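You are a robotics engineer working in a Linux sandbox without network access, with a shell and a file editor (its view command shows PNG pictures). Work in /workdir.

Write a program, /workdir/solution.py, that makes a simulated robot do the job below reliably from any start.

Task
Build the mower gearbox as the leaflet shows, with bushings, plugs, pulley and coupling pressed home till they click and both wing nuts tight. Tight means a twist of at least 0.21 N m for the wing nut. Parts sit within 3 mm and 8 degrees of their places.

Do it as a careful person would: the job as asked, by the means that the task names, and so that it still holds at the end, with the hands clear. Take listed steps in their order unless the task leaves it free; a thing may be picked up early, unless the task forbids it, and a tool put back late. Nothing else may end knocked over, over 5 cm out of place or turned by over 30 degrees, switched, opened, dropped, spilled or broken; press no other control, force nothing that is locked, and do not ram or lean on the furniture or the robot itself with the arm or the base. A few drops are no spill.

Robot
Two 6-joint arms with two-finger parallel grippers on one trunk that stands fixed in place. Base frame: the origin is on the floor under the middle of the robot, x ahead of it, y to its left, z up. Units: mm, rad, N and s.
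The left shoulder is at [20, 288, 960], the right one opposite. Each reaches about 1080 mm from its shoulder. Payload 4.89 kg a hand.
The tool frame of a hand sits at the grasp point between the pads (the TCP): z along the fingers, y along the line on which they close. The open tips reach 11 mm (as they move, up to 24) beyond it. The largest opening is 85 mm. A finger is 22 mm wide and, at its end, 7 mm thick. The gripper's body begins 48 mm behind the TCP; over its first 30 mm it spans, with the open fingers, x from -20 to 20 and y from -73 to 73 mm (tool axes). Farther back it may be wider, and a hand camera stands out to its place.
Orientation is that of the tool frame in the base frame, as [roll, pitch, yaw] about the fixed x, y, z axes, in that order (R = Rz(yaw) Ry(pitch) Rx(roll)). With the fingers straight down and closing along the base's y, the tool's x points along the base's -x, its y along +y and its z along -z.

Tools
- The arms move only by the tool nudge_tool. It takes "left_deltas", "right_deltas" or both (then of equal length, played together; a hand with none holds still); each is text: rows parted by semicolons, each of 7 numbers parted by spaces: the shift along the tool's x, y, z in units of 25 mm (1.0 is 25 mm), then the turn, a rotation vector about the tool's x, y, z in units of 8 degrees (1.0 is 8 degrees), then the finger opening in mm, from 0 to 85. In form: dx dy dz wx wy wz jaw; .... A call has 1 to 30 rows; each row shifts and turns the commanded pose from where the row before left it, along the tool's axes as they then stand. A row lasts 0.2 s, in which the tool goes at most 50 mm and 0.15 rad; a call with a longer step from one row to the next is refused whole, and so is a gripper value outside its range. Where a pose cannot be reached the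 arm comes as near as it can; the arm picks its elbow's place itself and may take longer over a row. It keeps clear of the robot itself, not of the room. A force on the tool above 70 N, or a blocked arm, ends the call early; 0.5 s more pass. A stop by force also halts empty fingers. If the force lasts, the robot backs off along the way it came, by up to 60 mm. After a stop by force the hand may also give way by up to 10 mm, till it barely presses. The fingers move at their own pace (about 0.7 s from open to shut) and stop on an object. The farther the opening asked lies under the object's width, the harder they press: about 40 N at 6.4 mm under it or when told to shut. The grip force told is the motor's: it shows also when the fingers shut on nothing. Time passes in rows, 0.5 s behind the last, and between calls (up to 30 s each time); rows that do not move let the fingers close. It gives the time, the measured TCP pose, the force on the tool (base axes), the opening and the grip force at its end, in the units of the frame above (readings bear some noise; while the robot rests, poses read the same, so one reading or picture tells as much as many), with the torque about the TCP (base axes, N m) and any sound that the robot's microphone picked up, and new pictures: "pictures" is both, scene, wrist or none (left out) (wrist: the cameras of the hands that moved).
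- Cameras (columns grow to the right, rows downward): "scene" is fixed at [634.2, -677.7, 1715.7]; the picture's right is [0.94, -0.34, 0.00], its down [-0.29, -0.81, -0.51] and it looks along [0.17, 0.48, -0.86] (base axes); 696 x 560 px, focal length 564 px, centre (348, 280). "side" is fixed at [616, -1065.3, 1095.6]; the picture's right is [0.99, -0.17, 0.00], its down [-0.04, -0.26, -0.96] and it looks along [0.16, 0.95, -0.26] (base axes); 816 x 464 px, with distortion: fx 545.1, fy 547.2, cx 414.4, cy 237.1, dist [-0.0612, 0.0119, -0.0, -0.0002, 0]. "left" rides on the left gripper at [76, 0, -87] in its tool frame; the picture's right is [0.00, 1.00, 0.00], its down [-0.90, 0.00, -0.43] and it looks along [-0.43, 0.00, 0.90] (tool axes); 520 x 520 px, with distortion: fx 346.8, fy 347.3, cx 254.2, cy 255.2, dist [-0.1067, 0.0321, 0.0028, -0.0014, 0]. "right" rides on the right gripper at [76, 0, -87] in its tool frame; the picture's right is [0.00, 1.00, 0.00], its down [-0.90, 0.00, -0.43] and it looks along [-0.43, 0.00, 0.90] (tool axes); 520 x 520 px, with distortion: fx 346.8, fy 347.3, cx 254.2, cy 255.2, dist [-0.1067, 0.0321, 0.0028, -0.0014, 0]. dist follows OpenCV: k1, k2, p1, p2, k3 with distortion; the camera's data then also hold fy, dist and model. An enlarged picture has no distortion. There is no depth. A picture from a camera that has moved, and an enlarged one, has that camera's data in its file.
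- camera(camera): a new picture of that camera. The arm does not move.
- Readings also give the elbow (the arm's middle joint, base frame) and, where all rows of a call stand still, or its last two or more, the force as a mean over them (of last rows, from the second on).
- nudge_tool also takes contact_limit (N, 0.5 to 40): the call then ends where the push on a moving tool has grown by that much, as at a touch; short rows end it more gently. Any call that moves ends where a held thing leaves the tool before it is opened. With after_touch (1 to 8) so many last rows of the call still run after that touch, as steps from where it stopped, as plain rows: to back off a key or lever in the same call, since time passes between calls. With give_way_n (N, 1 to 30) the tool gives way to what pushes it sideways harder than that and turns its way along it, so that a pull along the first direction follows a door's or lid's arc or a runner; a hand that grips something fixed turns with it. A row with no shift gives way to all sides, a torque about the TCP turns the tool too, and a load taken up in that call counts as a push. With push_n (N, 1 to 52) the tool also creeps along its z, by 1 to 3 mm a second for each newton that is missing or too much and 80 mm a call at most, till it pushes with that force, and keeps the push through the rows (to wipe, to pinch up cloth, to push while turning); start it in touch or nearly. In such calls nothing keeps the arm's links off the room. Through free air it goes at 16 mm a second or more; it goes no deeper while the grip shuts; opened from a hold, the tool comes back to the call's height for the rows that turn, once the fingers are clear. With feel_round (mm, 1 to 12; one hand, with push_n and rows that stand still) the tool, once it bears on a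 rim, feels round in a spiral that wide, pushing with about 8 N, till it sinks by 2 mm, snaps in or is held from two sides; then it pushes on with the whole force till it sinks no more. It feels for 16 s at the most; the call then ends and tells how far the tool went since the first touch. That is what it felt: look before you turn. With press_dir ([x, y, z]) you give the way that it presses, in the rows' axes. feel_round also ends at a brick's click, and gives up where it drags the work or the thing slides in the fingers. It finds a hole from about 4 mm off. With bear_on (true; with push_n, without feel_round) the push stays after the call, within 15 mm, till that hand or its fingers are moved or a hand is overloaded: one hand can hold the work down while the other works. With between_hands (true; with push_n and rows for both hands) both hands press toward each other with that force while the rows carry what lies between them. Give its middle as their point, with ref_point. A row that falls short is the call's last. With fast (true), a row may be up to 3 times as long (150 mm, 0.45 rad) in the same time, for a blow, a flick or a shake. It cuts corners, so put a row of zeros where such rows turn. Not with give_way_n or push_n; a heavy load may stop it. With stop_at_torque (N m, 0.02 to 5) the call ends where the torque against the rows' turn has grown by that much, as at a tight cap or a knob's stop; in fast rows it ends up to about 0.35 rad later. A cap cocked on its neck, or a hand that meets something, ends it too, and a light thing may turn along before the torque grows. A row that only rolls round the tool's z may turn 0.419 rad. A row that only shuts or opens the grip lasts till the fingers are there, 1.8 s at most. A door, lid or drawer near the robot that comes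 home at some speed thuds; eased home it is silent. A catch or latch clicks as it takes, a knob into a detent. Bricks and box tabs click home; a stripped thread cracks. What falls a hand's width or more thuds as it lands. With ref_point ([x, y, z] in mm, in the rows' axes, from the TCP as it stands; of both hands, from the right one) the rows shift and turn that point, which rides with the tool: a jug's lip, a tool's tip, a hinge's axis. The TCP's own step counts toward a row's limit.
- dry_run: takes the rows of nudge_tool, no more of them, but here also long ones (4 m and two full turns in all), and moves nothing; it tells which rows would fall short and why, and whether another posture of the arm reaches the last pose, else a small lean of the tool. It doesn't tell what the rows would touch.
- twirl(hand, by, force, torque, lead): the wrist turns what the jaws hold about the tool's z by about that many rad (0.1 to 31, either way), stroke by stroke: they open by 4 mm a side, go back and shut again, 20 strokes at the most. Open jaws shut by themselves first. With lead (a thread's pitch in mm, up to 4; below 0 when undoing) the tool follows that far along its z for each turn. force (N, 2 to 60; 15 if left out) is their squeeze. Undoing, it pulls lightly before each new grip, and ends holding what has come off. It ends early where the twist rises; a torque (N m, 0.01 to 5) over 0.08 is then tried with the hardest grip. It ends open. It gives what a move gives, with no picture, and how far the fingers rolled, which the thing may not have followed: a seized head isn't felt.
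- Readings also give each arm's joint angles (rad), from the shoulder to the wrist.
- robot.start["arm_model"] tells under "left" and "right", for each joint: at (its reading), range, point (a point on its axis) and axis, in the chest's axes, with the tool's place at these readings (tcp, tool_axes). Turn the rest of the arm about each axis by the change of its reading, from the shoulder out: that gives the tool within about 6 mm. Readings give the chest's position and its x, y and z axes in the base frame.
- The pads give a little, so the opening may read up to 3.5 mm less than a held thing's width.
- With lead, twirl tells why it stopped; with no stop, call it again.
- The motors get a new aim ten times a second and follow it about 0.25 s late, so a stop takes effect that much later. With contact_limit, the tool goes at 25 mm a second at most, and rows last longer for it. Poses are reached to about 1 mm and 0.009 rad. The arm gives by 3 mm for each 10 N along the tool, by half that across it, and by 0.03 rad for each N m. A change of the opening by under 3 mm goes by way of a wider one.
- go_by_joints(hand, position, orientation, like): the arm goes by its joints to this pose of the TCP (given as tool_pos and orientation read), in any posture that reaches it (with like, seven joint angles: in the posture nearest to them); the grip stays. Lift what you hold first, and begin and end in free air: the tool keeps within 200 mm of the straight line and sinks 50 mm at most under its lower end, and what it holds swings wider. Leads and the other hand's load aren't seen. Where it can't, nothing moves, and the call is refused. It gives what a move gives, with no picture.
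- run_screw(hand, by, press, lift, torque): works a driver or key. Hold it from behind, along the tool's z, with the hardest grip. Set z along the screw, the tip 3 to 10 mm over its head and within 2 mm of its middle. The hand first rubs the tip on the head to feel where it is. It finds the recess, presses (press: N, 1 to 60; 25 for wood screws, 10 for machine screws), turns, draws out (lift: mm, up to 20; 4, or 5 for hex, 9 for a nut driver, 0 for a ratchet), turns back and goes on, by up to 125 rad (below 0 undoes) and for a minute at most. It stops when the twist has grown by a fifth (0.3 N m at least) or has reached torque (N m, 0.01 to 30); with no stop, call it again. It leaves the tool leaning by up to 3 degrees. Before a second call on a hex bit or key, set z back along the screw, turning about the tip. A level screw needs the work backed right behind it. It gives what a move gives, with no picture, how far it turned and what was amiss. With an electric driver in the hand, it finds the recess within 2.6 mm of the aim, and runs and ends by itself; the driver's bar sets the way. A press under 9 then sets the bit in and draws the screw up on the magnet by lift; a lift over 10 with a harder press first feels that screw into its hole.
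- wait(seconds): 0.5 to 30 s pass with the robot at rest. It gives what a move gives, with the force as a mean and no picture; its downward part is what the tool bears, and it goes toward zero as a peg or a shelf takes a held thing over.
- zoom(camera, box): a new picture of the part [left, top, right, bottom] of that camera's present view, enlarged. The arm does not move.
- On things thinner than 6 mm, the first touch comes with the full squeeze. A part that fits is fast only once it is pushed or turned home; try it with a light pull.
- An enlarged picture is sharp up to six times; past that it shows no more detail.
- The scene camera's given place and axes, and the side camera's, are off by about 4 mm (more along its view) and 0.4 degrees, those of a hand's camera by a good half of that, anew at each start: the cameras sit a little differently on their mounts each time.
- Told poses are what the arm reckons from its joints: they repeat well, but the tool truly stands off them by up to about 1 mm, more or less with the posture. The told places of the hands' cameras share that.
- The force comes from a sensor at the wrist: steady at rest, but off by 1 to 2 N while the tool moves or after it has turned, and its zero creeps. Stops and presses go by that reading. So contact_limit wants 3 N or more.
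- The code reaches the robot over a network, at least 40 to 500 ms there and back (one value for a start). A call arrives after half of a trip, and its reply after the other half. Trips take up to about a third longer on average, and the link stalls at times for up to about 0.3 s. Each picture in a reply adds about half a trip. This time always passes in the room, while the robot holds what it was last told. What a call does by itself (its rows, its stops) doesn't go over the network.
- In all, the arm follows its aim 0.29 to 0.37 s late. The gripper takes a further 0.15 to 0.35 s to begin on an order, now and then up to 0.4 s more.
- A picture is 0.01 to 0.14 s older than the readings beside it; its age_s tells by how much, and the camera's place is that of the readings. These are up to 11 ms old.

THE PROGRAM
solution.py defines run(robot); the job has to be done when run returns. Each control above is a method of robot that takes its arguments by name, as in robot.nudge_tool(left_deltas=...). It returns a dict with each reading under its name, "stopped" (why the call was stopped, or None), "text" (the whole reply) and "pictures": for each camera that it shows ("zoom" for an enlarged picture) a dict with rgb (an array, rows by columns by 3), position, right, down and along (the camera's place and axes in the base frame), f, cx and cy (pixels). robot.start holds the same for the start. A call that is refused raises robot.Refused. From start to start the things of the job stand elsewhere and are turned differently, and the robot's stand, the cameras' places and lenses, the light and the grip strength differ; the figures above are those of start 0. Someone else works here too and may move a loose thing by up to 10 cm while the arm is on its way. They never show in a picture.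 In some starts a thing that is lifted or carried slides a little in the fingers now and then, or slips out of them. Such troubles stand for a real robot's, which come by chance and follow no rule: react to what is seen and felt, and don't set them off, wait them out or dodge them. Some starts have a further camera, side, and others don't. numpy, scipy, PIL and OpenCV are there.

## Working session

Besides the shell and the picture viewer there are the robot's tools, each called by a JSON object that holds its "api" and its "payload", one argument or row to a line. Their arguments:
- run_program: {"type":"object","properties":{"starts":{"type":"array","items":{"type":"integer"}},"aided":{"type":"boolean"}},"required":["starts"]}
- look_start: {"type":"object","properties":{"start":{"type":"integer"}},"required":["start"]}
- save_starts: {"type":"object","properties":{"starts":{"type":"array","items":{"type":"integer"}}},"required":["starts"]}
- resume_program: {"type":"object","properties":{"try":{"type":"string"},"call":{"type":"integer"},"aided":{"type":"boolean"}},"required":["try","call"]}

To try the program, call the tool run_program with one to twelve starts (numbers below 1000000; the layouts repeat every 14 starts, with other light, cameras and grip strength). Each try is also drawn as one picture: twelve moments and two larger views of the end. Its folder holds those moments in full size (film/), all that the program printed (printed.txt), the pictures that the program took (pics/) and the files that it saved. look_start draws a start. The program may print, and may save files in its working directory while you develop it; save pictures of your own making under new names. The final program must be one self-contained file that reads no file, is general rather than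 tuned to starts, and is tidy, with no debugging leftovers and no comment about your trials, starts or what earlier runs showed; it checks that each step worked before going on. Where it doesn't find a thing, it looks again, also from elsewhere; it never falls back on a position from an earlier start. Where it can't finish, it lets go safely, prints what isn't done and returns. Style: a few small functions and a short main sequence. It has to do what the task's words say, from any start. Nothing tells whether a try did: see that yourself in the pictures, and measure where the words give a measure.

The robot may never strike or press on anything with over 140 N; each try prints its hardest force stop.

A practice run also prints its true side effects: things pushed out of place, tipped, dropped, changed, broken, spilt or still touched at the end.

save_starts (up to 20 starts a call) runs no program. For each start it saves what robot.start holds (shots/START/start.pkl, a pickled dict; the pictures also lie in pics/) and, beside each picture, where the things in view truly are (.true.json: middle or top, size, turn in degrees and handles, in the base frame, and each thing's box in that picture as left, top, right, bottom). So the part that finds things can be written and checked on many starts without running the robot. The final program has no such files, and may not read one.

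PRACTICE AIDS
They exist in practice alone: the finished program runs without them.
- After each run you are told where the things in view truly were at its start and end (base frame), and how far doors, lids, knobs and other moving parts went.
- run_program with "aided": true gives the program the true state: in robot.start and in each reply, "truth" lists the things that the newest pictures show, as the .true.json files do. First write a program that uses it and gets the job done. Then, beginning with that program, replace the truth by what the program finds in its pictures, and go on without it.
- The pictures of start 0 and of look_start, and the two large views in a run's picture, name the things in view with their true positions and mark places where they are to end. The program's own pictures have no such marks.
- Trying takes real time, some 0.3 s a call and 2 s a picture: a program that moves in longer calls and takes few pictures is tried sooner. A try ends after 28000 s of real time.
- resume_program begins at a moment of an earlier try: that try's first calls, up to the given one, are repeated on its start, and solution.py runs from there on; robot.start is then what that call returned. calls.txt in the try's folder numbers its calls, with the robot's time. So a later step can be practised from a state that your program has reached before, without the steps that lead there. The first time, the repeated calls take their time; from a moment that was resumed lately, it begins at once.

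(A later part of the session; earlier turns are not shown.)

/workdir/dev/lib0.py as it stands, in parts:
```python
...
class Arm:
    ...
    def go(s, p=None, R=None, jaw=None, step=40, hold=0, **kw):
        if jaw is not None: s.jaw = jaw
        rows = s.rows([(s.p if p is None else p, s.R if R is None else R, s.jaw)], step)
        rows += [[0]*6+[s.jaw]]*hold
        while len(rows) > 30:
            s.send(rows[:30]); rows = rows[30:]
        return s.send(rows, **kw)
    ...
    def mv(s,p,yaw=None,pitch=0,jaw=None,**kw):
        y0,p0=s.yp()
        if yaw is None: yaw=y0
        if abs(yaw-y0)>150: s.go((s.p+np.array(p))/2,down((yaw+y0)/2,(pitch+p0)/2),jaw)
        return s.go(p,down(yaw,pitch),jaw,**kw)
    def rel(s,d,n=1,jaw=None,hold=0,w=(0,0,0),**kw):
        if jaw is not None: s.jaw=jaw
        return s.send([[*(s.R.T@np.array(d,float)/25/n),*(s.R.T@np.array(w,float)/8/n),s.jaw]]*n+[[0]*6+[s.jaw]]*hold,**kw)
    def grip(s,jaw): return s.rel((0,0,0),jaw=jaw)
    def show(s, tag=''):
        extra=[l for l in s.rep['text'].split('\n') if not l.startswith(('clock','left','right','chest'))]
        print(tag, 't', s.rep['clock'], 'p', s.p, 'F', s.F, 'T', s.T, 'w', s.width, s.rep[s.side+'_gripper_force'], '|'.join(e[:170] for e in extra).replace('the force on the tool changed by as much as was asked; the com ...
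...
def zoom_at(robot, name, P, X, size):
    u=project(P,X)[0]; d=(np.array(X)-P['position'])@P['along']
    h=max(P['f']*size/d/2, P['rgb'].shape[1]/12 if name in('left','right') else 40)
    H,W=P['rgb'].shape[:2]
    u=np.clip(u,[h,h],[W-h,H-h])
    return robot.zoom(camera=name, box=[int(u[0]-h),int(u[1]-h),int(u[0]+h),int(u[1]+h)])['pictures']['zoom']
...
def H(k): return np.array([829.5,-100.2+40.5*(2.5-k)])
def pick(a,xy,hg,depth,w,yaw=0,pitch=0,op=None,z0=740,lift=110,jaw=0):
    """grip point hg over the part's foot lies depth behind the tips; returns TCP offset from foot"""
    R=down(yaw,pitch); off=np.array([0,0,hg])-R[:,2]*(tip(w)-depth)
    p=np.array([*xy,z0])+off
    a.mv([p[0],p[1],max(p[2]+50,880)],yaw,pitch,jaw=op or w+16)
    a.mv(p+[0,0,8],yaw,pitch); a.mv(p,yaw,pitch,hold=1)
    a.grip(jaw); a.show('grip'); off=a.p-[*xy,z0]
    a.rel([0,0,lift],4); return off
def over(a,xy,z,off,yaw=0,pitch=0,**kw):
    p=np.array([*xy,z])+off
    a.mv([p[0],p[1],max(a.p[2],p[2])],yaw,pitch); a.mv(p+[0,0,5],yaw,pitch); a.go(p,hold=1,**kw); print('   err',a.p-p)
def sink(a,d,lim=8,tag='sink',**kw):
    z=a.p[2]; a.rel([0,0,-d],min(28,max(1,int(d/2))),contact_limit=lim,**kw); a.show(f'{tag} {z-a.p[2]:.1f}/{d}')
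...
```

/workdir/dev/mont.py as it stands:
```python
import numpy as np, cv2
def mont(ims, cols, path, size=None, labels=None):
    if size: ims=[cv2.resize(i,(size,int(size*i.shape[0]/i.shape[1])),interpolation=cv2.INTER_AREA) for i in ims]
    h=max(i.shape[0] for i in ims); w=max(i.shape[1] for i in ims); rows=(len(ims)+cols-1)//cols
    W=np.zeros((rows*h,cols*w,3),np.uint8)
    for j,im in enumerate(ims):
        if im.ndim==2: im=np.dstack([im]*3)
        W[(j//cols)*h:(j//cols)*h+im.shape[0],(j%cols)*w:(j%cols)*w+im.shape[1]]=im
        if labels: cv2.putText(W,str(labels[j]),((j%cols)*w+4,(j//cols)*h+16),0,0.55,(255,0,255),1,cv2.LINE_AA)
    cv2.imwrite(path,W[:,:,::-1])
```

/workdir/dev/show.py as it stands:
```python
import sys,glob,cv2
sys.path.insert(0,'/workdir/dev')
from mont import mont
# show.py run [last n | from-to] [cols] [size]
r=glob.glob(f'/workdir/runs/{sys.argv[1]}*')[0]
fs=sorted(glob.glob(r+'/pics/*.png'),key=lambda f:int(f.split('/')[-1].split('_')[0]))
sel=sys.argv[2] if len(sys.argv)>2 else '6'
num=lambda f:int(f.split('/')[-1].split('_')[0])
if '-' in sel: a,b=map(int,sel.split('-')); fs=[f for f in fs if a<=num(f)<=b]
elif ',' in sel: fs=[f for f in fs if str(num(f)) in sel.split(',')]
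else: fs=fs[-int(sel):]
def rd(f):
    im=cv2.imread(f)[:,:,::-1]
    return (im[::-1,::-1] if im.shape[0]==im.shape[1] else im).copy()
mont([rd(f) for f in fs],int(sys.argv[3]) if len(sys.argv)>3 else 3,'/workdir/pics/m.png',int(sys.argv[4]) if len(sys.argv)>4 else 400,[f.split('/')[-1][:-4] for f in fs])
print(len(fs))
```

{"api": "resume_program", "payload": {
  "try": "020_start14",
  "call": 315,
  "aided": true
}}

```text
start 14: the program ran to its end; ended at 847 s after 80 calls; force stops 0; side effects: none; picture: runs/021_start14/film.png
truly, at the start (base frame, mm): pinion shaft middle [965.0, -25.0, 782.0], turned -145.0 degrees; output gear shaft middle [958.0, -370.0, 782.0], turned 139.0 degrees; axle pin middle [915.0, -431.0, 779.0], turned -90.0 degrees; double gear middle [779.0, -401.0, 750.0], turned 22.0 degrees; spacer ring middle [639.0, -19.0, 745.0], turned -112.0 degrees; axle pin middle [915.0, -475.0, 779.0], turned -90.0 degrees; double gear middle [800.0, -530.0, 750.0], turned 114.0 degrees; spacer ring middle [736.0, -462.0, 745.0], turned -97.0 degrees; fiber gasket middle [918.0, 145.0, 755.0], turned -100.0 degrees; gearbox cover middle [715.0, 213.0, 764.0], turned -154.0 degrees; flanged bushing middle [716.0, -61.0, 750.0], turned 95.0 degrees; flanged bushing middle [683.0, -218.0, 750.0], turned -75.0 degrees; flanged bushing middle [804.0, -283.0, 750.0], turned -81.0 degrees; flanged bushing middle [720.0, 7.0, 750.0], turned 40.0 degrees; wing nut middle [1021.0, -455.0, 749.0], turned 49.0 degrees; grease plug middle [656.0, -66.0, 747.0], turned -103.0 degrees
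truly, at the end (base frame, mm): pinion shaft middle [830.0, -39.0, 798.0], turned -145.0 degrees; output gear shaft middle [830.0, -161.0, 798.0], turned 140.0 degrees; fiber gasket middle [830.0, -100.0, 781.0], turned -91.0 degrees; gearbox cover middle [831.0, -100.0, 805.0], turned -90.0 degrees; wing nut middle [1021.0, -455.0, 749.0], turned 49.0 degrees; grease plug middle [831.0, -79.0, 831.0], turned -103.0 degrees; wing nut middle [790.0, -100.0, 825.0], turned -131.0 degrees; grease plug middle [831.0, -120.0, 831.0], turned 76.0 degrees; drive pulley middle [830.0, -39.0, 833.0], turned -138.0 degrees; wheel coupling middle [830.0, -161.0, 835.0], turned 55.0 degrees; shaft block middle [915.0, -385.0, 749.0], turned -90.0 degrees; gearbox leaflet middle [1133.0, -69.0, 873.0], turned -83.0 degrees; gasket rest middle [917.0, 145.0, 747.0], turned -100.0 degrees
5 heard: snap
top 839.0
grip t 740.9 p [664.4  29.1 771. ] F [0.1 0.2 0. ] T [-0.02  0.02  0.01] w 15.6 20.2 
   err [ 0.2  -0.85 -0.5 ]
plug 2.3/12 t 750.2 p [ 829.1 -121.1  860.2] F [0.2 0.7 1.1] T [-0.07 -0.01 -0.01] w 15.6 20.8 stopped in row 5 (right hand): 
   foot [ 829.8 -121.1  829.2]
feel t 754.4 p [ 830.  -120.4  854.5] F [-0.3  0.7  1.2] T [-0.04 -0.03  0.  ] w 15.6 20.6 the right tool went since the first touch: [1.1, 1.0, -5.6]|stopped in row 3 (right hand): it sank and bears again, or is held from two sides; the commanded pose is now the measured one
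plug 0.0/12 t 756.1 p [ 830.1 -120.4  854.5] F [-0.3  0.2  0.9] T [-0.01  0.02  0.  ] w 15.6 20.3 stopped in row 4 (right hand): 
   foot [ 830.8 -120.4  823.5]
plug 0.0/12 t 758.2 p [ 830.1 -120.4  854.5] F [-0.1  0.2  0.8] T [-0.01 -0.01  0.  ] w 15.6 20.7 stopped in row 6 (right hand): 
   foot [ 830.8 -120.4  823.5]
plug 0.1/12 t 760.6 p [ 830.1 -120.4  854.4] F [-0.7 -0.6  3. ] T [0.06 0.07 0.  ] w 15.6 21.0 stopped in row 6 (right hand): 
   foot [ 830.8 -120.4  823.4]
press 9.1/16 t 768.0 p [ 830.3 -120.   863.1] F [-2.1 -0.6 10.8] T [-0.05  0.09  0.  ] w 0.0 11.0 heard: snap
top 839.1
grip t 780.4 p [ 708.3 -284.3  782.7] F [0.3 0.4 1.1] T [-0.05  0.03  0.  ] w 22.1 20.2 
   err [ 0.1   0.15 -0.7 ]
pulley 21.0/28 t 791.6 p [829.7 -39.3 863. ] F [-0.1  0.1 -0.5] T [ 0.08 -0.01  0.01] w 22.1 21.1 heard: snap|stopped in row 13 (right hand): 
   foot [829.5 -38.9 820.3]
press 6.3/16 t 798.9 p [830.3 -39.7 871.5] F [-1.6 -1.9 17.2] T [0.04 0.03 0.04] w 0.0 11.3 heard: pop
top 847.5
grip t 813.4 p [ 649.4 -459.   775.6] F [-0.3 -0.4  1. ] T [ 0.04 -0.06  0.02] w 26.0 20.5 
   err [ 0.4  -0.25  0.1 ]
coupling 4.7/28 t 823.4 p [ 830.2 -160.5  873. ] F [-0.1  0.5 -0.7] T [-0.02 -0.01 -0.02] w 26.0 20.5 stopped in row 5 (right hand): 
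   foot [ 829.9 -160.4  837.4]
coupling 11.6/28 t 826.2 p [ 830.5 -160.5  861.4] F [-0.2  1.2  0. ] T [-0.07  0.02  0.01] w 26.0 20.7 stopped in row 10 (right hand): 
   foot [ 830.2 -160.4  825.8]
coupling 6.9/28 t 828.9 p [ 830.1 -160.6  854.5] F [ 0.  -0.2 -2.1] T [ 0.02 -0.01 -0.01] w 26.0 20.4 heard: pop|stopped in row 9 (right hand): 
   foot [ 829.8 -160.5  818.9]
coupling 14.2/28 t 833.2 p [ 830.1 -160.5  840.3] F [-0.3  0.1  2.7] T [0.04 0.02 0.  ] w 25.5 21.2 heard: snap, snap|stopped in row 14 (right hand): 
   foot [ 829.8 -160.4  804.7]
press 7.1/16 t 840.8 p [ 830.1 -161.1  875.1] F [-0.8 -0.7 16.1] T [-0.11  0.11  0.02] w 0.0 11.1 heard: pop
top 851.1
```

```bash
cd /workdir; head -16 runs/021*/printed.txt | cut -c1-170; python3 dev/show.py 021 12 4
```

```text
grip t 702.3 p [654.6 -66.  770.6] F [ 0.5 -1.9  0.7] T [ 0.31  0.11 -0.04] w 15.6 21.4 
   err [ 0.1  -0.15  0.  ]
plug 2.5/12 t 711.3 p [829.2 -80.1 860.1] F [ 0.2 -0.2  1.2] T [0.03 0.01 0.01] w 15.6 20.6 stopped in row 5 (right hand): 
   foot [829.7 -80.  829.5]
feel t 715.5 p [830.2 -79.4 854.6] F [0.4 0.5 0.8] T [-0.02  0.04 -0.01] w 15.6 20.5 the right tool went since the first touch: [1.1, 0.8, -5.4]|stopped in row 3 (right h
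plug 0.0/12 t 717.2 p [830.2 -79.4 854.6] F [ 0.2 -0.2  1. ] T [ 0.02  0.   -0.01] w 15.6 20.7 stopped in row 4 (right hand): 
   foot [830.7 -79.3 824. ]
plug 0.0/12 t 719.3 p [830.2 -79.3 854.6] F [ 0.2 -0.4  0.7] T [0.04 0.02 0.  ] w 15.6 20.4 stopped in row 6 (right hand): 
   foot [830.7 -79.2 824. ]
plug 0.1/12 t 721.8 p [830.2 -79.3 854.5] F [-0.4  0.   2.6] T [-0.03  0.05 -0.01] w 15.6 20.6 stopped in row 6 (right hand): 
   foot [830.7 -79.2 823.9]
press 9.2/16 t 729.2 p [829.9 -79.8 863. ] F [-2.4 -0.9 12.9] T [-0.05  0.06  0.02] w 0.0 11.5 heard: snap
top 839.0
grip t 740.9 p [664.4  29.1 771. ] F [0.1 0.2 0. ] T [-0.02  0.02  0.01] w 15.6 20.2 
   err [ 0.2  -0.85 -0.5 ]
plug 2.3/12 t 750.2 p [ 829.1 -121.1  860.2] F [0.2 0.7 1.1] T [-0.07 -0.01 -0.01] w 15.6 20.8 stopped in row 5 (right hand): 
12
```

View /workdir/pics/m.png

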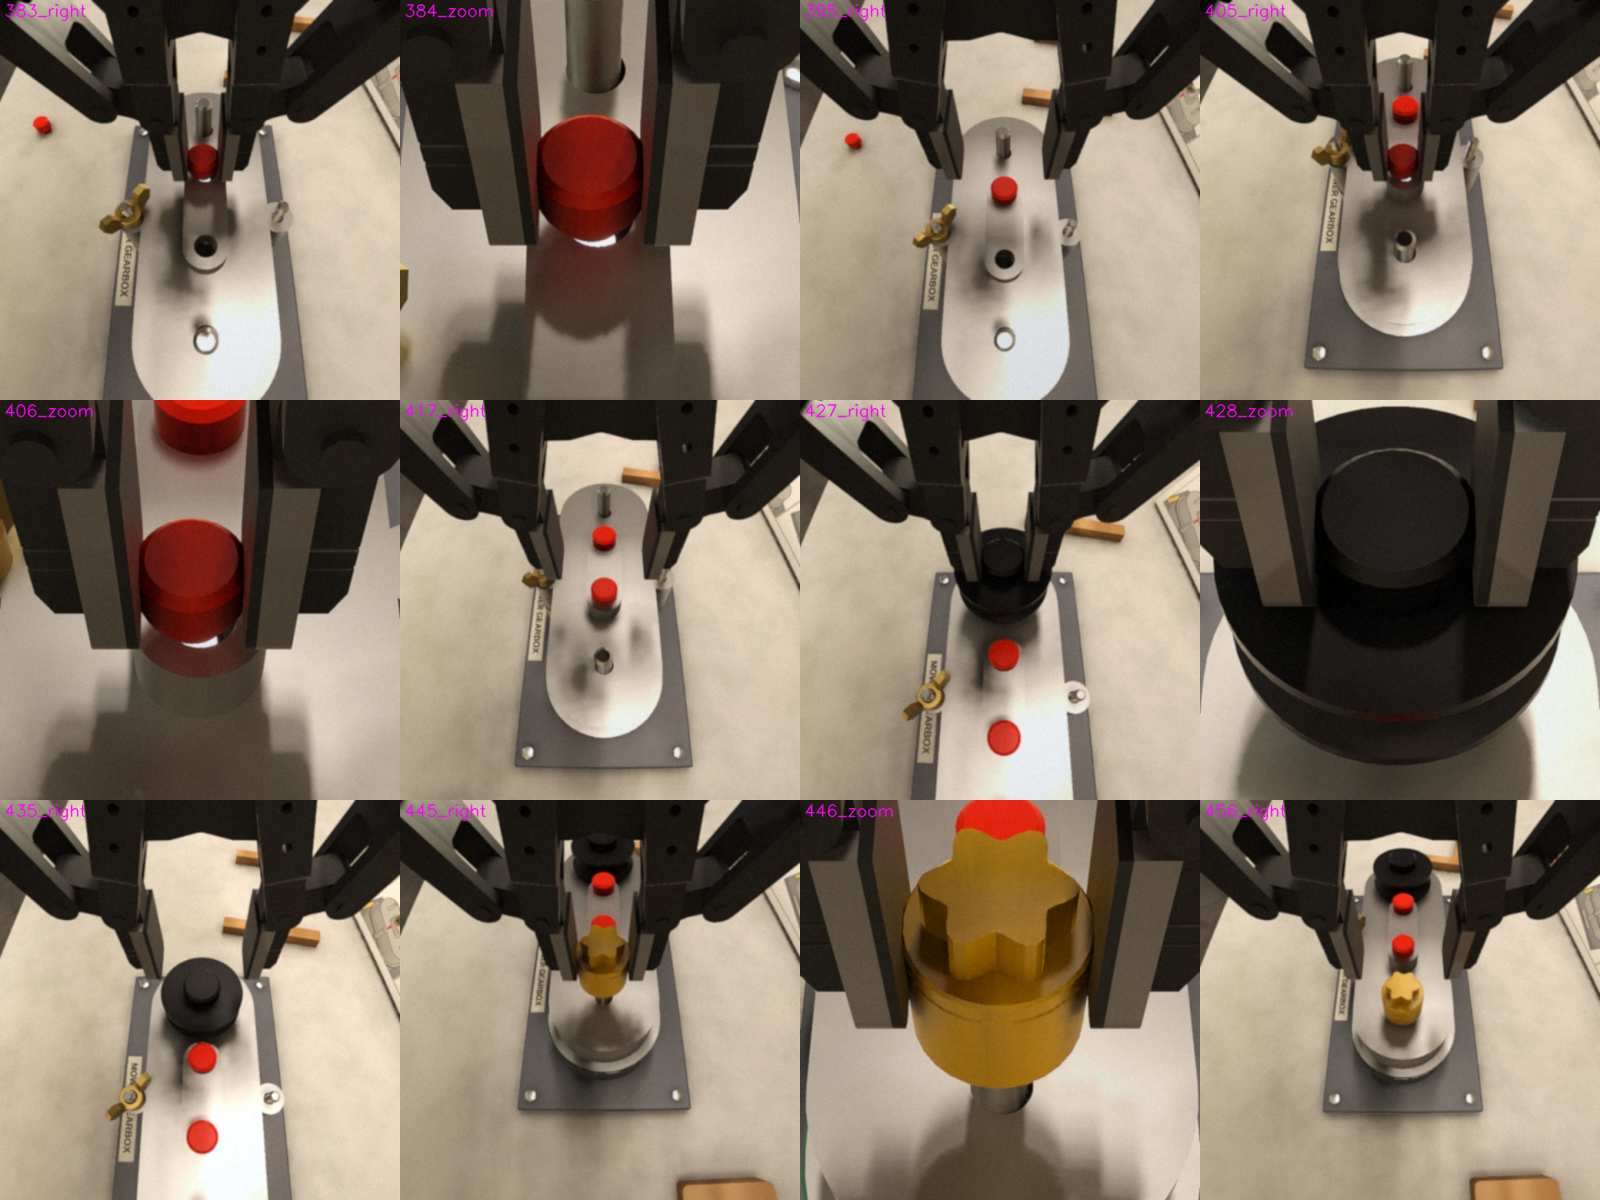

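```bash
cd /workdir
cat > dev/e15.py <<'EOF'
def up(a,z=900): a.go([a.p[0],a.p[1],z])
def heard(a): return [l for l in a.rep['text'].split('\n') if 'heard' in l]
def ramp(a,d,n,tag):
    F0=a.F.copy(); out=[]
    for k in range(n):
        a.rel(d); out.append(f'{(a.F-F0)@np.array(d)/-np.linalg.norm(d):.0f}'+''.join(heard(a)).replace('heard: ','!'))
    print(tag,a.p,' '.join(out)); a.rel(-np.array(d)*n,3); print('   back',heard(a))
def run(robot):
    a = Arm(robot,'right'); b=Arm(robot,'left')
    b.mv([450,450,1100],0,0)
    off=pick(a,(715.1,-61),19,8,24); over(a,H(1),777,off); sink(a,12); a.grip(32); a.rel([0,0,10]); a.go([*H(1),804],jaw=0,hold=3)
    ramp(a,[0,0,-2],12,'bushing'); up(a)
    off=pick(a,(964.1,-24.9),70,10,10,15,24,op=30); over(a,H(1),780,off,15,24); sink(a,23); a.grip(25); up(a)
    a.mv([*H(1),867],0,0,jaw=0,hold=3); ramp(a,[0,0,-2],12,'shaft top'); up(a)
    a.mv([*H(1),867],0,0,jaw=0,hold=3); ramp(a,[0,0,-2],12,'shaft top again'); up(a)
    off=pick(a,(708.1,-283.9),23,4,22,90,lift=130); over(a,H(1),842,off,90); sink(a,18,4); a.grip(30); a.go([*H(1),877]); a.grip(0)
    ramp(a,[0,0,-2],13,'pulley'); ramp(a,[0,0,-2],13,'pulley again')
    a.grip(32); a.go([*H(1),863.5]); a.grip(0); ramp(a,[0,0,2],5,'pull'); a.grip(32); up(a); print([(t['name'],t['centre']) for t in robot.camera(camera='right')['truth']])
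    off=pick(a,(682.1,-217.9),19,8,24); over(a,H(3),777,off); sink(a,12); a.grip(32); a.rel([0,0,10]); a.go([*H(3),804],jaw=0,hold=3); ramp(a,[0,0,-2],5,'bushing'); up(a)
    off=pick(a,(914.3,-431),58,10,10,90,0,op=30,z0=746); over(a,H(3),780,off,90,0); sink(a,23)
    ramp(a,[1,0,0],8,'side x'); ramp(a,[0,1,0],8,'side y'); a.grip(25); up(a); print([(t['name'],t['centre']) for t in robot.camera(camera='right')['truth']])
    a.mv([*H(3),850],90,0,jaw=0,hold=3); ramp(a,[0,0,-2],12,'pin top'); up(a)
EOF
cat dev/lib0.py dev/e15.py > solution.py
```

```text
(no output)
```

{"api": "run_program", "payload": {
  "starts": [14],
  "aided": true
}}

```text
start 14: the program ran to its end; ended at 275 s after 184 calls; force stops 0; side effects: none; picture: runs/022_start14/film.png
truly, at the start (base frame, mm): pinion shaft middle [965.0, -25.0, 782.0], turned -145.0 degrees; output gear shaft middle [958.0, -370.0, 782.0], turned 139.0 degrees; axle pin middle [915.0, -431.0, 779.0], turned -90.0 degrees; double gear middle [779.0, -401.0, 750.0], turned 22.0 degrees; spacer ring middle [639.0, -19.0, 745.0], turned -112.0 degrees; axle pin middle [915.0, -475.0, 779.0], turned -90.0 degrees; double gear middle [800.0, -530.0, 750.0], turned 114.0 degrees; spacer ring middle [736.0, -462.0, 745.0], turned -97.0 degrees; fiber gasket middle [918.0, 145.0, 755.0], turned -100.0 degrees; gearbox cover middle [715.0, 213.0, 764.0], turned -154.0 degrees; flanged bushing middle [716.0, -61.0, 750.0], turned 95.0 degrees; flanged bushing middle [683.0, -218.0, 750.0], turned -75.0 degrees; flanged bushing middle [804.0, -283.0, 750.0], turned -81.0 degrees; flanged bushing middle [720.0, 7.0, 750.0], turned 40.0 degrees; wing nut middle [1021.0, -455.0, 749.0],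 turned 49.0 degrees; grease plug middle [656.0, -66.0, 747.0], turned -103.0 degrees
truly, at the end (base frame, mm): pinion shaft middle [830.0, -39.0, 798.0], turned -146.0 degrees; output gear shaft middle [958.0, -370.0, 782.0], turned 139.0 degrees; axle pin middle [830.0, -120.0, 789.0], turned -99.0 degrees; double gear middle [779.0, -401.0, 750.0], turned 22.0 degrees; spacer ring middle [639.0, -19.0, 745.0], turned -112.0 degrees; axle pin middle [915.0, -475.0, 779.0], turned -90.0 degrees; double gear middle [800.0, -530.0, 750.0], turned 114.0 degrees; spacer ring middle [736.0, -462.0, 745.0], turned -97.0 degrees; fiber gasket middle [918.0, 145.0, 755.0], turned -100.0 degrees; gearbox cover middle [715.0, 213.0, 764.0], turned -154.0 degrees; flanged bushing middle [704.0, -82.0, 750.0], turned 129.0 degrees; flanged bushing middle [830.0, -120.0, 768.0], turned -91.0 degrees; flanged bushing middle [804.0, -283.0, 750.0], turned -81.0 degrees; flanged bushing middle [720.0, 7.0, 750.0], turned 40.0 degrees; wing nut middle [1021.0, -455.0, 749.0], turned 49.0 degrees; grease plug middle [656.0, -66.0, 747.0], turned -103.0 degrees
again [831.7 -38.6 864. ] -0 2 6 9 12 15 19 22 25 29 32 35
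   back []
grip t 110.2 p [ 707.9 -284.3  782.8] F [-0.6 -1.4  1.5] T [ 0.24 -0.07 -0.04] w 22.1 20.7 
   err [0.1  0.25 0.2 ]
sink 18.0/18 t 120.1 p [829.5 -39.6 867. ] F [ 0.3  0.  -0.4] T [0.01 0.03 0.  ] w 22.1 20.5 
pulley [831.7 -39.4 870.8] 0 1 3 5!snap 8 12 15 18 22 26 28 32 35
   back []
pulley again [831.9 -39.2 870.7] 0 0 0 4 7 10 14 17 20 23 27 30 34
   back []
pull [829.2 -39.1 873.3] 2 2 2 2 2
   back []
[('pinion shaft', [830.0, -39.0, 798.0]), ('output gear shaft', [958.0, -370.0, 782.0]), ('axle pin', [915.0, -431.0, 779.0]), ('double gear', [779.0, -401.0, 750.0]), ('spacer ring', [639.0, -19.0, 745.0]), ('axle pin', [915.0, -475.0, 779.0]), ('double gear', [800.0, -530.0, 750.0]), ('spacer ring', [736.0, -462.0, 745.0]), ('fiber gasket', [918.0, 145.0, 755.0]), ('gearbox cover', [715.0, 213.0, 764.0]), ('flanged bushing', [704.0, -82.0, 750.0]), ('flanged bushing', [683.0, -218.0, 750.0]), ('flanged bushing', [804.0, -283.0, 750.0]), ('flanged bushing', [720.0, 7.0, 750.0]), ('wing nut', [1021.0, -455.0, 749.0]), ('grease plug', [656.0, -66.0, 747.0])]
grip t 185.2 p [ 682.  -217.9  774.8] F [-0.3  3.1 -1.4] T [-0.44 -0.09  0.04] w 22.9 21.4 
   err [ 0.4  -0.05 -0.3 ]
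sink 11.7/12 t 194.3 p [ 829.4 -120.   799.8] F [-1.9  1.8  0.5] T [-0.01  0.09  0.  ] w 22.9 20.5 
bushing [ 829.2 -121.2  801.5] 2 5!snap 9 12 16
   back []
grip t 216.6 p [ 914.6 -430.9  818.2] F [ 0.5 -2.   1.9] T [ 0.33  0.13 -0.06] w 9.9 21.0 
   err [0.1  0.35 0.5 ]
sink 23.3/23 t 227.4 p [ 829.7 -120.2  829.4] F [-0.2  0.3  0. ] T [-0.04  0.04  0.  ] w 9.9 20.5 
side x [ 834.6 -119.6  829.5] 2 2 5!pop 6 8 8 10 10
   back []
side y [ 829.6 -114.4  829.7] 1 2 2 2 2 3 3 5
   back []
[('pinion shaft', [830.0, -39.0, 798.0]), ('output gear shaft', [958.0, -370.0, 782.0]), ('axle pin', [830.0, -120.0, 789.0]), ('double gear', [779.0, -401.0, 750.0]), ('spacer ring', [639.0, -19.0, 745.0]), ('axle pin', [915.0, -475.0, 779.0]), ('double gear', [800.0, -530.0, 750.0]), ('spacer ring', [736.0, -462.0, 745.0]), ('fiber gasket', [918.0, 145.0, 755.0]), ('gearbox cover', [715.0, 213.0, 764.0]), ('flanged bushing', [704.0, -82.0, 750.0]), ('flanged bushing', [830.0, -121.0, 768.0]), ('flanged bushing', [804.0, -283.0, 750.0]), ('flanged bushing', [720.0, 7.0, 750.0]), ('wing nut', [1021.0, -455.0, 749.0]), ('grease plug', [656.0, -66.0, 747.0])]
pin top [ 831.  -119.   846.4] -0 2 6 9 13 16 20 23 27 30 34 37
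   back []
```

```bash
cd /workdir; cat > dev/e15.py <<'EOF'
def up(a,z=900): a.go([a.p[0],a.p[1],z])
def heard(a): return [l for l in a.rep['text'].split('\n') if 'heard' in l]
def ramp(a,d,n,tag,stop=True):
    a.rel([0,0,0],3); F0=np.array(a.rep['right_mean force']); out=[]; p0=a.p.copy()
    for k in range(n):
        a.rel(d,hold=3); F=np.array(a.rep['right_mean force'])-F0
        out.append(f'{F@np.array(d)/-np.linalg.norm(d):.1f}'+(f'({F[0]:.1f},{F[1]:.1f})' if d[2] else '')+''.join(heard(a)).replace('heard: ','!'))
        if heard(a) and stop: break
    print(tag,p0,a.p-p0,' '.join(out)); a.rel(-np.array(d)*(k+1),3); print('   back',heard(a))
def find(a,name,xy):
    a.mv([xy[0]-20,xy[1],880],0,0,jaw=60,pictures='wrist')
    q=min((q for q in a.rep['truth'] if q['name']==name),key=lambda q:np.hypot(*(np.array(q['centre'][:2])-xy)))
    return np.array(q['centre'][:2])+[-0.9,0.1]
def bush(a): print([t['centre'] for t in a.r.camera(camera='scene')['truth'] if 'bush' in t['name'] and t['centre'][2]>755])
def repress(a,k):
    up(a,860); a.mv([*H(k),860],90,0,jaw=12); a.go([*H(k),805]); ramp(a,[0,0,-1.5],8,'repress'); up(a,860)
def run(robot):
    a = Arm(robot,'right'); b=Arm(robot,'left')
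    b.mv([450,450,1100],0,0)
    for k,xy in ((3,(682.1,-217.9)),(1,(715.1,-61))):
        off=pick(a,find(a,'flanged bushing',xy),19,8,24); over(a,H(k),777,off); sink(a,12)
        if a.rep['stopped']: a.rel([0,0,0],3,push_n=6,feel_round=3)
        a.grip(32); a.rel([0,0,10]); a.go([*H(k),804],jaw=0,hold=3); ramp(a,[0,0,-1],10,'bushing'); up(a)
    off=pick(a,(914.3,-431),58,10,10,90,0,op=30,z0=746); over(a,H(3),780,off,90,0); sink(a,23); a.grip(25); up(a,860)
    for z,s in ((817,1),(817,-1),(797,1)):
        a.mv([*(H(3)+[0,-s*17.5]),860],90,0,jaw=0); a.go([*(H(3)+[0,-s*17.5]),z+24-2]); ramp(a,[0,s*0.4,0],22,f'side {z}'); bush(a); repress(a,3)
    off=pick(a,(964.1,-24.9),70,10,10,15,24,op=30); over(a,H(1),780,off,15,24); sink(a,23); a.grip(25); up(a)
    off=pick(a,find(a,'drive pulley',(708.1,-283.9)),23,4,22,90,lift=130); over(a,H(1),842,off,90); sink(a,18,4); a.grip(30); a.go([*H(1),875]); a.grip(0)
    ramp(a,[0,0,-1],10,'pulley'); ramp(a,[0,0,-2],13,'pulley again'); bush(a)
    up(a)
EOF
cat dev/lib0.py dev/e15.py > solution.py
```

```text
(no output)
```

{"api": "run_program", "payload": {
  "starts": [14],
  "aided": true
}}

```text
start 14: the program crashed; ended at 238 s after 135 calls; force stops 0; side effects: none; picture: runs/023_start14/film.png
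truly, at the start (base frame, mm): pinion shaft middle [965.0, -25.0, 782.0], turned -145.0 degrees; output gear shaft middle [958.0, -370.0, 782.0], turned 139.0 degrees; axle pin middle [915.0, -431.0, 779.0], turned -90.0 degrees; double gear middle [779.0, -401.0, 750.0], turned 22.0 degrees; spacer ring middle [639.0, -19.0, 745.0], turned -112.0 degrees; axle pin middle [915.0, -475.0, 779.0], turned -90.0 degrees; double gear middle [800.0, -530.0, 750.0], turned 114.0 degrees; spacer ring middle [736.0, -462.0, 745.0], turned -97.0 degrees; fiber gasket middle [918.0, 145.0, 755.0], turned -100.0 degrees; gearbox cover middle [715.0, 213.0, 764.0], turned -154.0 degrees; flanged bushing middle [716.0, -61.0, 750.0], turned 95.0 degrees; flanged bushing middle [683.0, -218.0, 750.0], turned -75.0 degrees; flanged bushing middle [804.0, -283.0, 750.0], turned -81.0 degrees; flanged bushing middle [720.0, 7.0, 750.0], turned 40.0 degrees; wing nut middle [1021.0, -455.0, 749.0], turned 49.0 degrees; grease plug middle [656.0, -66.0, 747.0], turned -103.0 degrees
truly, at the end (base frame, mm): pinion shaft middle [830.0, -39.0, 798.0], turned -145.0 degrees; output gear shaft middle [958.0, -370.0, 782.0], turned 139.0 degrees; axle pin middle [830.0, -120.0, 789.0], turned -87.0 degrees; double gear middle [779.0, -401.0, 750.0], turned 22.0 degrees; spacer ring middle [639.0, -19.0, 745.0], turned -112.0 degrees; axle pin middle [915.0, -475.0, 779.0], turned -90.0 degrees; double gear middle [800.0, -530.0, 750.0], turned 114.0 degrees; spacer ring middle [736.0, -462.0, 745.0], turned -97.0 degrees; fiber gasket middle [918.0, 145.0, 755.0], turned -100.0 degrees; gearbox cover middle [715.0, 213.0, 764.0], turned -154.0 degrees; flanged bushing middle [830.0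, -39.0, 767.0], turned 99.0 degrees; flanged bushing middle [830.0, -120.0, 767.0], turned -75.0 degrees; flanged bushing middle [804.0, -283.0, 750.0], turned -81.0 degrees; flanged bushing middle [720.0, 7.0, 750.0], turned 40.0 degrees; wing nut middle [1021.0, -455.0, 749.0], turned 49.0 degrees; grease plug middle [656.0, -66.0, 747.0], turned -103.0 degrees
.01 0.01 0.02] w 22.9 21.0 
   err [ 0.5  -0.65  0.1 ]
sink 11.9/12 t 21.3 p [ 829.4 -120.   800.3] F [-0.4  0.  -0.3] T [ 0.03 -0.04  0.01] w 22.9 20.5 
bushing [ 829.1 -121.1  803.6] [ 0.2  1.1 -1.9] 0.3(-0.0,-0.3) 2.0(-0.1,-0.2) 3.1(-0.4,-0.1)!snap
   back []
grip t 45.1 p [715.  -60.7 774.3] F [-0.4  0.2  0.4] T [ 0.   -0.07  0.01] w 23.7 20.9 
   err [-0.2  -0.25  0.1 ]
sink 12.2/12 t 53.7 p [829.1 -39.3 799.2] F [ 0.6  0.3 -0.2] T [-0.01  0.07  0.  ] w 23.7 21.1 
bushing [829.8 -39.6 804.1] [ 0.1  0.  -2.5] -0.1(-0.0,0.1) 1.3(-0.4,0.0) 2.7(0.0,-0.0)!snap
   back []
grip t 77.2 p [ 913.7 -430.5  817.8] F [ 0.2 -2.6  1.4] T [ 0.39  0.08 -0.04] w 9.9 20.9 
   err [-0.2  -0.35  0.2 ]
sink 23.7/23 t 88.1 p [ 829.6 -119.4  828.3] F [0.3 0.6 0. ] T [-0.06  0.01  0.01] w 9.9 20.7 
side 817 [ 829.6 -138.   839.5] [0.1 4.7 0.1] -0.0 -0.2 -0.3 0.1 0.2 -0.0 -0.1 -0.4 -0.5 0.7 1.0 -0.3!pop
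   back []
[[830.0, -39.0, 767.0], [830.0, -120.0, 766.0]]
repress [ 830.  -120.4  805.1] [-0.2 -0.1 -3.2] 0.4(0.0,0.1) 0.3(0.2,-0.2) 2.5(0.5,-0.2) 6.6(-0.4,-0.7)!snap
   back []
side 817 [ 829.6 -102.8  839.1] [-0.2 -3.9  0.3] -0.1 -0.2 -0.2 0.0 0.0 -0.0 -0.0 -0.0 0.1!pop
   back []
[[830.0, -39.0, 767.0], [830.0, -120.0, 766.0]]
repress [ 829.8 -121.   804.6] [ 0.2  0.1 -2.5] 0.1(0.1,0.1) 0.8(-0.1,0.2) 4.1(-0.7,0.2)!snap
   back []
side 797 [ 830.  -138.   819.4] [ 0.3  3.8 -0.1] -0.0 0.1 -0.0 0.3 0.1 0.6 0.7 0.6 1.4!pop
   back []
[[830.0, -39.0, 767.0], [830.0, -120.0, 766.0]]
repress [ 829.9 -120.6  805.1] [-0.4 -0.2 -2.8] -0.4(0.1,0.3) -0.4(-0.0,0.1) 2.9(-0.7,-0.7)!snap
   back []
grip t 222.3 p [958.  -26.3 823.1] F [ 1.1  1.9 -1. ] T [-0.33 -0.02 -0.1 ] w 9.9 20.2 
   err [ 0.3   0.25 -0.6 ]
sink 23.1/23 t 232.2 p [823.7 -40.7 839.4] F [-0.7 -0.6 -0.7] T [ 0.06 -0.04  0.02] w 9.9 20.6 
Traceback (most recent call last):
  File "solution.py", line 139, in run
    off=pick(a,find(a,'drive pulley',(708.1,-283.9)),23,4,22,90,lift=130); over(a,H(1),842,off,90); sink(a,18,4); a.grip(30); a.go([*H(1),875]); a.grip(0)
               ~~~~^^^^^^^^^^^^^^^^^^^^^^^^^^^^^^^^^
  File "solution.py", line 123, in find
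    q=min((q for q in a.rep['truth'] if q['name']==name),key=lambda q:np.hypot(*(np.array(q['centre'][:2])-xy)))
ValueError: min() iterable argument is empty
```

```bash
cd /workdir; cat > dev/e14.py <<'EOF'
def up(a,z=900): a.go([a.p[0],a.p[1],z])
def heard(a): return [l for l in a.rep['text'].split('\n') if 'heard' in l]
def ramp(a,d,n,tag,stop=True):
    a.rel([0,0,0],3); F0=np.array(a.rep['right_mean force']); out=[]; p0=a.p.copy()
    for k in range(n):
        a.rel(d,hold=3); F=np.array(a.rep['right_mean force'])-F0
        out.append(f'{F@np.array(d)/-np.linalg.norm(d):.1f}'+(f'({F[0]:.1f},{F[1]:.1f})' if d[2] else '')+''.join(heard(a)).replace('heard: ','!'))
        if heard(a) and stop: break
    print(tag,p0,a.p-p0,' '.join(out)); a.rel(-np.array(d)*(k+1),3); print('   back',heard(a))
def run(robot):
    a = Arm(robot,'right'); up(a); 
    for nm,xy,hg,dep,w,tgt,z,d,top,yaw in (('coupling',(649.1,-458.9),18,2,26,H(4)+[.4,0],842,9,851,90),('pulley',(708.1,-283.9),23,2,22,H(1)+[.4,0],842,9,847.5,90),('plug',(655.1,-65.9),11,2,16,H(2)+[.7,.4],832,6,839,90)):
        off=pick(a,xy,hg,dep,w,yaw,lift=130); over(a,tgt,z,off,yaw); ramp0=a.p.copy()
        sink(a,d,5,nm); print('   foot',a.p-off)
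        a.grip(w+8); print(heard(a)); a.rel([0,0,25],1,pictures='wrist'); print([(t['name'],t['centre'],t['tilt']) for t in a.rep['truth'] if nm in t['name']])
        zoom_at(robot,'right',a.rep['pictures']['right'],(*tgt,835),60)
        a.go([*tgt,top+24+22],jaw=0,hold=3); sink(a,18,3,'near'); ramp(a,[0,0,-1],16,'press')
        ramp(a,[0,0,-2],12,'hard'); ramp(a,[0,0,-1],14,'again'); up(a)
EOF
cat dev/lib0.py dev/e14.py > solution.py
```

```text
(no output)
```

{"api": "resume_program", "payload": {
  "try": "020_start14",
  "call": 315,
  "aided": true
}}

```text
start 14: the program ran to its end; ended at 960 s after 150 calls; force stops 0; side effects: none; picture: runs/024_start14/film.png
truly, at the start (base frame, mm): pinion shaft middle [965.0, -25.0, 782.0], turned -145.0 degrees; output gear shaft middle [958.0, -370.0, 782.0], turned 139.0 degrees; axle pin middle [915.0, -431.0, 779.0], turned -90.0 degrees; double gear middle [779.0, -401.0, 750.0], turned 22.0 degrees; spacer ring middle [639.0, -19.0, 745.0], turned -112.0 degrees; axle pin middle [915.0, -475.0, 779.0], turned -90.0 degrees; double gear middle [800.0, -530.0, 750.0], turned 114.0 degrees; spacer ring middle [736.0, -462.0, 745.0], turned -97.0 degrees; fiber gasket middle [918.0, 145.0, 755.0], turned -100.0 degrees; gearbox cover middle [715.0, 213.0, 764.0], turned -154.0 degrees; flanged bushing middle [716.0, -61.0, 750.0], turned 95.0 degrees; flanged bushing middle [683.0, -218.0, 750.0], turned -75.0 degrees; flanged bushing middle [804.0, -283.0, 750.0], turned -81.0 degrees; flanged bushing middle [720.0, 7.0, 750.0], turned 40.0 degrees; wing nut middle [1021.0, -455.0, 749.0], turned 49.0 degrees; grease plug middle [656.0, -66.0, 747.0], turned -103.0 degrees
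truly, at the end (base frame, mm): pinion shaft middle [830.0, -39.0, 798.0], turned -145.0 degrees; output gear shaft middle [830.0, -161.0, 798.0], turned 141.0 degrees; axle pin middle [830.0, -120.0, 789.0], turned -93.0 degrees; fiber gasket middle [830.0, -100.0, 781.0], turned -91.0 degrees; gearbox cover middle [831.0, -100.0, 805.0], turned -90.0 degrees; wing nut middle [1021.0, -455.0, 749.0], turned 49.0 degrees; grease plug middle [831.0, -79.0, 831.0], turned -102.0 degrees; wing nut middle [790.0, -100.0, 825.0], turned -131.0 degrees; grease plug middle [666.0, 29.0, 747.0], turned 76.0 degrees; drive pulley middle [830.0, -39.0, 833.0], turned -140.0 degrees; wheel coupling middle [830.0, -161.0, 840.0], turned 58.0 degrees; gasket rest middle [917.0, 145.0, 747.0], turned -100.0 degrees; gearbox leaflet middle [1133.0, -69.0, 873.0], turned -83.0 degrees; shaft block middle [915.0, -385.0, 749.0], turned -90.0 degrees
9(-0.1,-0.5) 3.6(-0.1,-0.0) 3.6(-0.1,-0.1) 4.2(-0.2,-0.2) 5.8(-0.3,-0.2) 7.6(-1.1,-0.3) 8.1(-1.2,-0.5) 9.9(-1.1,-0.6) 11.2(-1.2,-0.8)!pop
   back []
hard [ 830.1 -160.6  889.5] [ 0.3 -0.1 -9.1] 0.1(0.1,-0.2) 0.1(-0.2,-0.3) 0.1(-0.1,-0.1) 0.1(-0.1,0.1) 2.2(-0.2,0.2)!snap
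   back []
again [ 830.2 -160.4  889.3] [ 1.2 -0.1 -8.9] -0.1(0.1,-0.2) 0.1(0.4,0.1) 0.2(0.2,-0.1) 0.3(0.2,-0.1) 0.3(0.6,0.1) 0.6(0.6,0.1) 0.6(0.2,0.0) 0.5(0.0,-0.1) 0.3(0.1,0.2) 2.5(0.1,0.1) 4.9(0.1,0.0) 6.6(-0.4,-0.1) 8.3(0.2,-0.1) 10.1(-0.9,-0.0)
   back []
grip t 799.3 p [ 707.8 -284.5  784.4] F [0.1 0.  0.1] T [ 0.01 -0.01  0.01] w 22.1 20.7 
   err [-0.3   0.95 -0.4 ]
pulley 8.7/9 t 808.1 p [829.1 -39.4 877.3] F [ 0.7  0.1 -0.8] T [-0.03  0.07  0.  ] w 22.1 21.0 
   foot [829.4 -38.8 832.9]
[]
[('drive pulley', [830.0, -39.0, 835.0], 0)]
near 18.5/18 t 816.3 p [830.  -39.5 874.8] F [-0.1 -0.1 -0.4] T [ 0.03 -0.01  0.  ] w 0.0 16.5 
press [830.1 -39.5 875.1] [-0.2 -0.2 -3.4] -0.2(0.1,-0.1) -0.0(-0.1,-0.4) 1.4(0.0,-0.8) 2.8(0.1,-0.7) 3.4(-0.1,-0.5)!snap
   back []
hard [829.7 -39.7 875. ] [ 0.8  0.1 -3.5] -0.1(0.0,-0.6) 1.3(-0.3,-0.7) 3.9(-0.3,-0.5) 7.2(-0.9,-0.6) 10.9(-1.6,-1.1) 14.0(-2.0,-1.2)!pop
   back ['heard: snap']
again [829.8 -39.8 874.9] [ 0.5  0.1 -3.3] 0.0(-0.2,-0.1) 0.1(-0.2,-0.1) 0.1(-0.2,-0.1) 1.9(-0.2,-0.3) 3.1(0.0,-0.3) 4.6(-0.1,-0.4) 6.3(-0.4,-0.3) 8.0(-0.8,-0.2) 9.6(-1.2,-0.4) 11.3(-1.5,-0.6) 12.7(-1.9,-0.8)!pop
   back ['heard: snap']
grip t 875.0 p [655.2 -65.2 772.7] F [0.3 0.2 0.1] T [-0.02  0.03 -0.01] w 15.6 21.1 
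   err [-0.5   0.55 -0.2 ]
plug 5.4/6 t 883.3 p [830.  -78.5 859.1] F [ 0.4 -0.2 -0.6] T [-0.02  0.02  0.01] w 15.6 20.5 
   foot [829.9 -79.2 826.4]
[]
[('grease plug', [830.0, -79.0, 832.0], 0), ('grease plug', [666.0, 29.0, 747.0], 0)]
near 18.5/18 t 891.6 p [830.5 -79.4 866.5] F [ 0.4 -0.5  0.4] T [0.07 0.06 0.01] w 0.0 17.1 
press [830.5 -79.4 866.6] [ 0.3 -0.1 -3.5] 0.1(-0.2,-0.2) 0.3(-0.3,0.2) 1.6(-0.2,0.3) 2.3(-0.1,0.4) 3.8(-0.6,0.4)!snap
   back []
hard [830.4 -79.5 866.8] [ 1.5  0.  -4.1] 0.0(0.3,-0.1) 0.6(0.3,-0.3) 3.5(-0.3,-0.4) 7.4(-0.9,-0.4) 10.7(-0.6,1.3) 14.3(-1.9,-0.7) 17.4(-2.2,0.6) 20.8(-2.9,0.4) 24.6(-3.9,0.1) 27.3(-2.5,-0.7) 31.1(-3.7,-1.1) 34.5(-4.2,-1.5)
   back []
again [830.5 -80.3 867.1] [ 0.8  0.2 -4.2] 0.7(0.2,-0.0) 0.6(-0.0,-0.3) 0.6(-0.2,-0.2) 0.9(-0.3,0.1) 2.9(-0.2,-0.0) 5.0(-0.3,-0.2) 6.6(-0.7,-0.3) 8.4(-0.8,-0.5) 10.3(-1.3,-0.4) 12.3(-1.9,-0.8) 14.0(-2.2,-1.1) 15.7(-2.8,-1.3) 17.2(-2.9,-1.6) 18.8(-2.9,-1.7)
   back []
```

```bash
cd /workdir; head -12 runs/024*/printed.txt | cut -c1-400; python3 dev/show.py 024 6 3
```

```text
grip t 702.9 p [ 649.4 -458.9  779.3] F [ 0.8 -1.7  1. ] T [ 0.27  0.16 -0.04] w 26.0 21.0 
   err [0.2  0.65 0.4 ]
coupling 4.5/9 t 712.4 p [ 830.1 -160.8  877.2] F [-0.3  1.   1. ] T [-0.09  0.01  0.  ] w 26.0 20.5 stopped in row 4 (right hand): 
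   foot [ 829.8 -160.8  837.9]
[]
[('wheel coupling', [831.0, -161.0, 850.0], 2)]
near 8.0/18 t 720.5 p [ 830.4 -160.9  889.1] F [ 0.   0.2 -0.3] T [-0.03 -0.01 -0.02] w 0.0 16.4 stopped in row 7 (right hand): 
press [ 830.4 -160.9  889.4] [ 0.3  0.4 -8.9] 0.7(0.2,-0.0) 2.4(0.1,-0.2) 4.4(-0.2,-0.3) 5.5(-0.2,-0.1) 4.2(-0.2,-0.3) 3.9(-0.1,-0.5) 3.6(-0.1,-0.0) 3.6(-0.1,-0.1) 4.2(-0.2,-0.2) 5.8(-0.3,-0.2) 7.6(-1.1,-0.3) 8.1(-1.2,-0.5) 9.9(-1.1,-0.6) 11.2(-1.2,-0.8)!pop
   back []
hard [ 830.1 -160.6  889.5] [ 0.3 -0.1 -9.1] 0.1(0.1,-0.2) 0.1(-0.2,-0.3) 0.1(-0.1,-0.1) 0.1(-0.1,0.1) 2.2(-0.2,0.2)!snap
   back []
again [ 830.2 -160.4  889.3] [ 1.2 -0.1 -8.9] -0.1(0.1,-0.2) 0.1(0.4,0.1) 0.2(0.2,-0.1) 0.3(0.2,-0.1) 0.3(0.6,0.1) 0.6(0.6,0.1) 0.6(0.2,0.0) 0.5(0.0,-0.1) 0.3(0.1,0.2) 2.5(0.1,0.1) 4.9(0.1,0.0) 6.6(-0.4,-0.1) 8.3(0.2,-0.1) 10.1(-0.9,-0.0)
6
```

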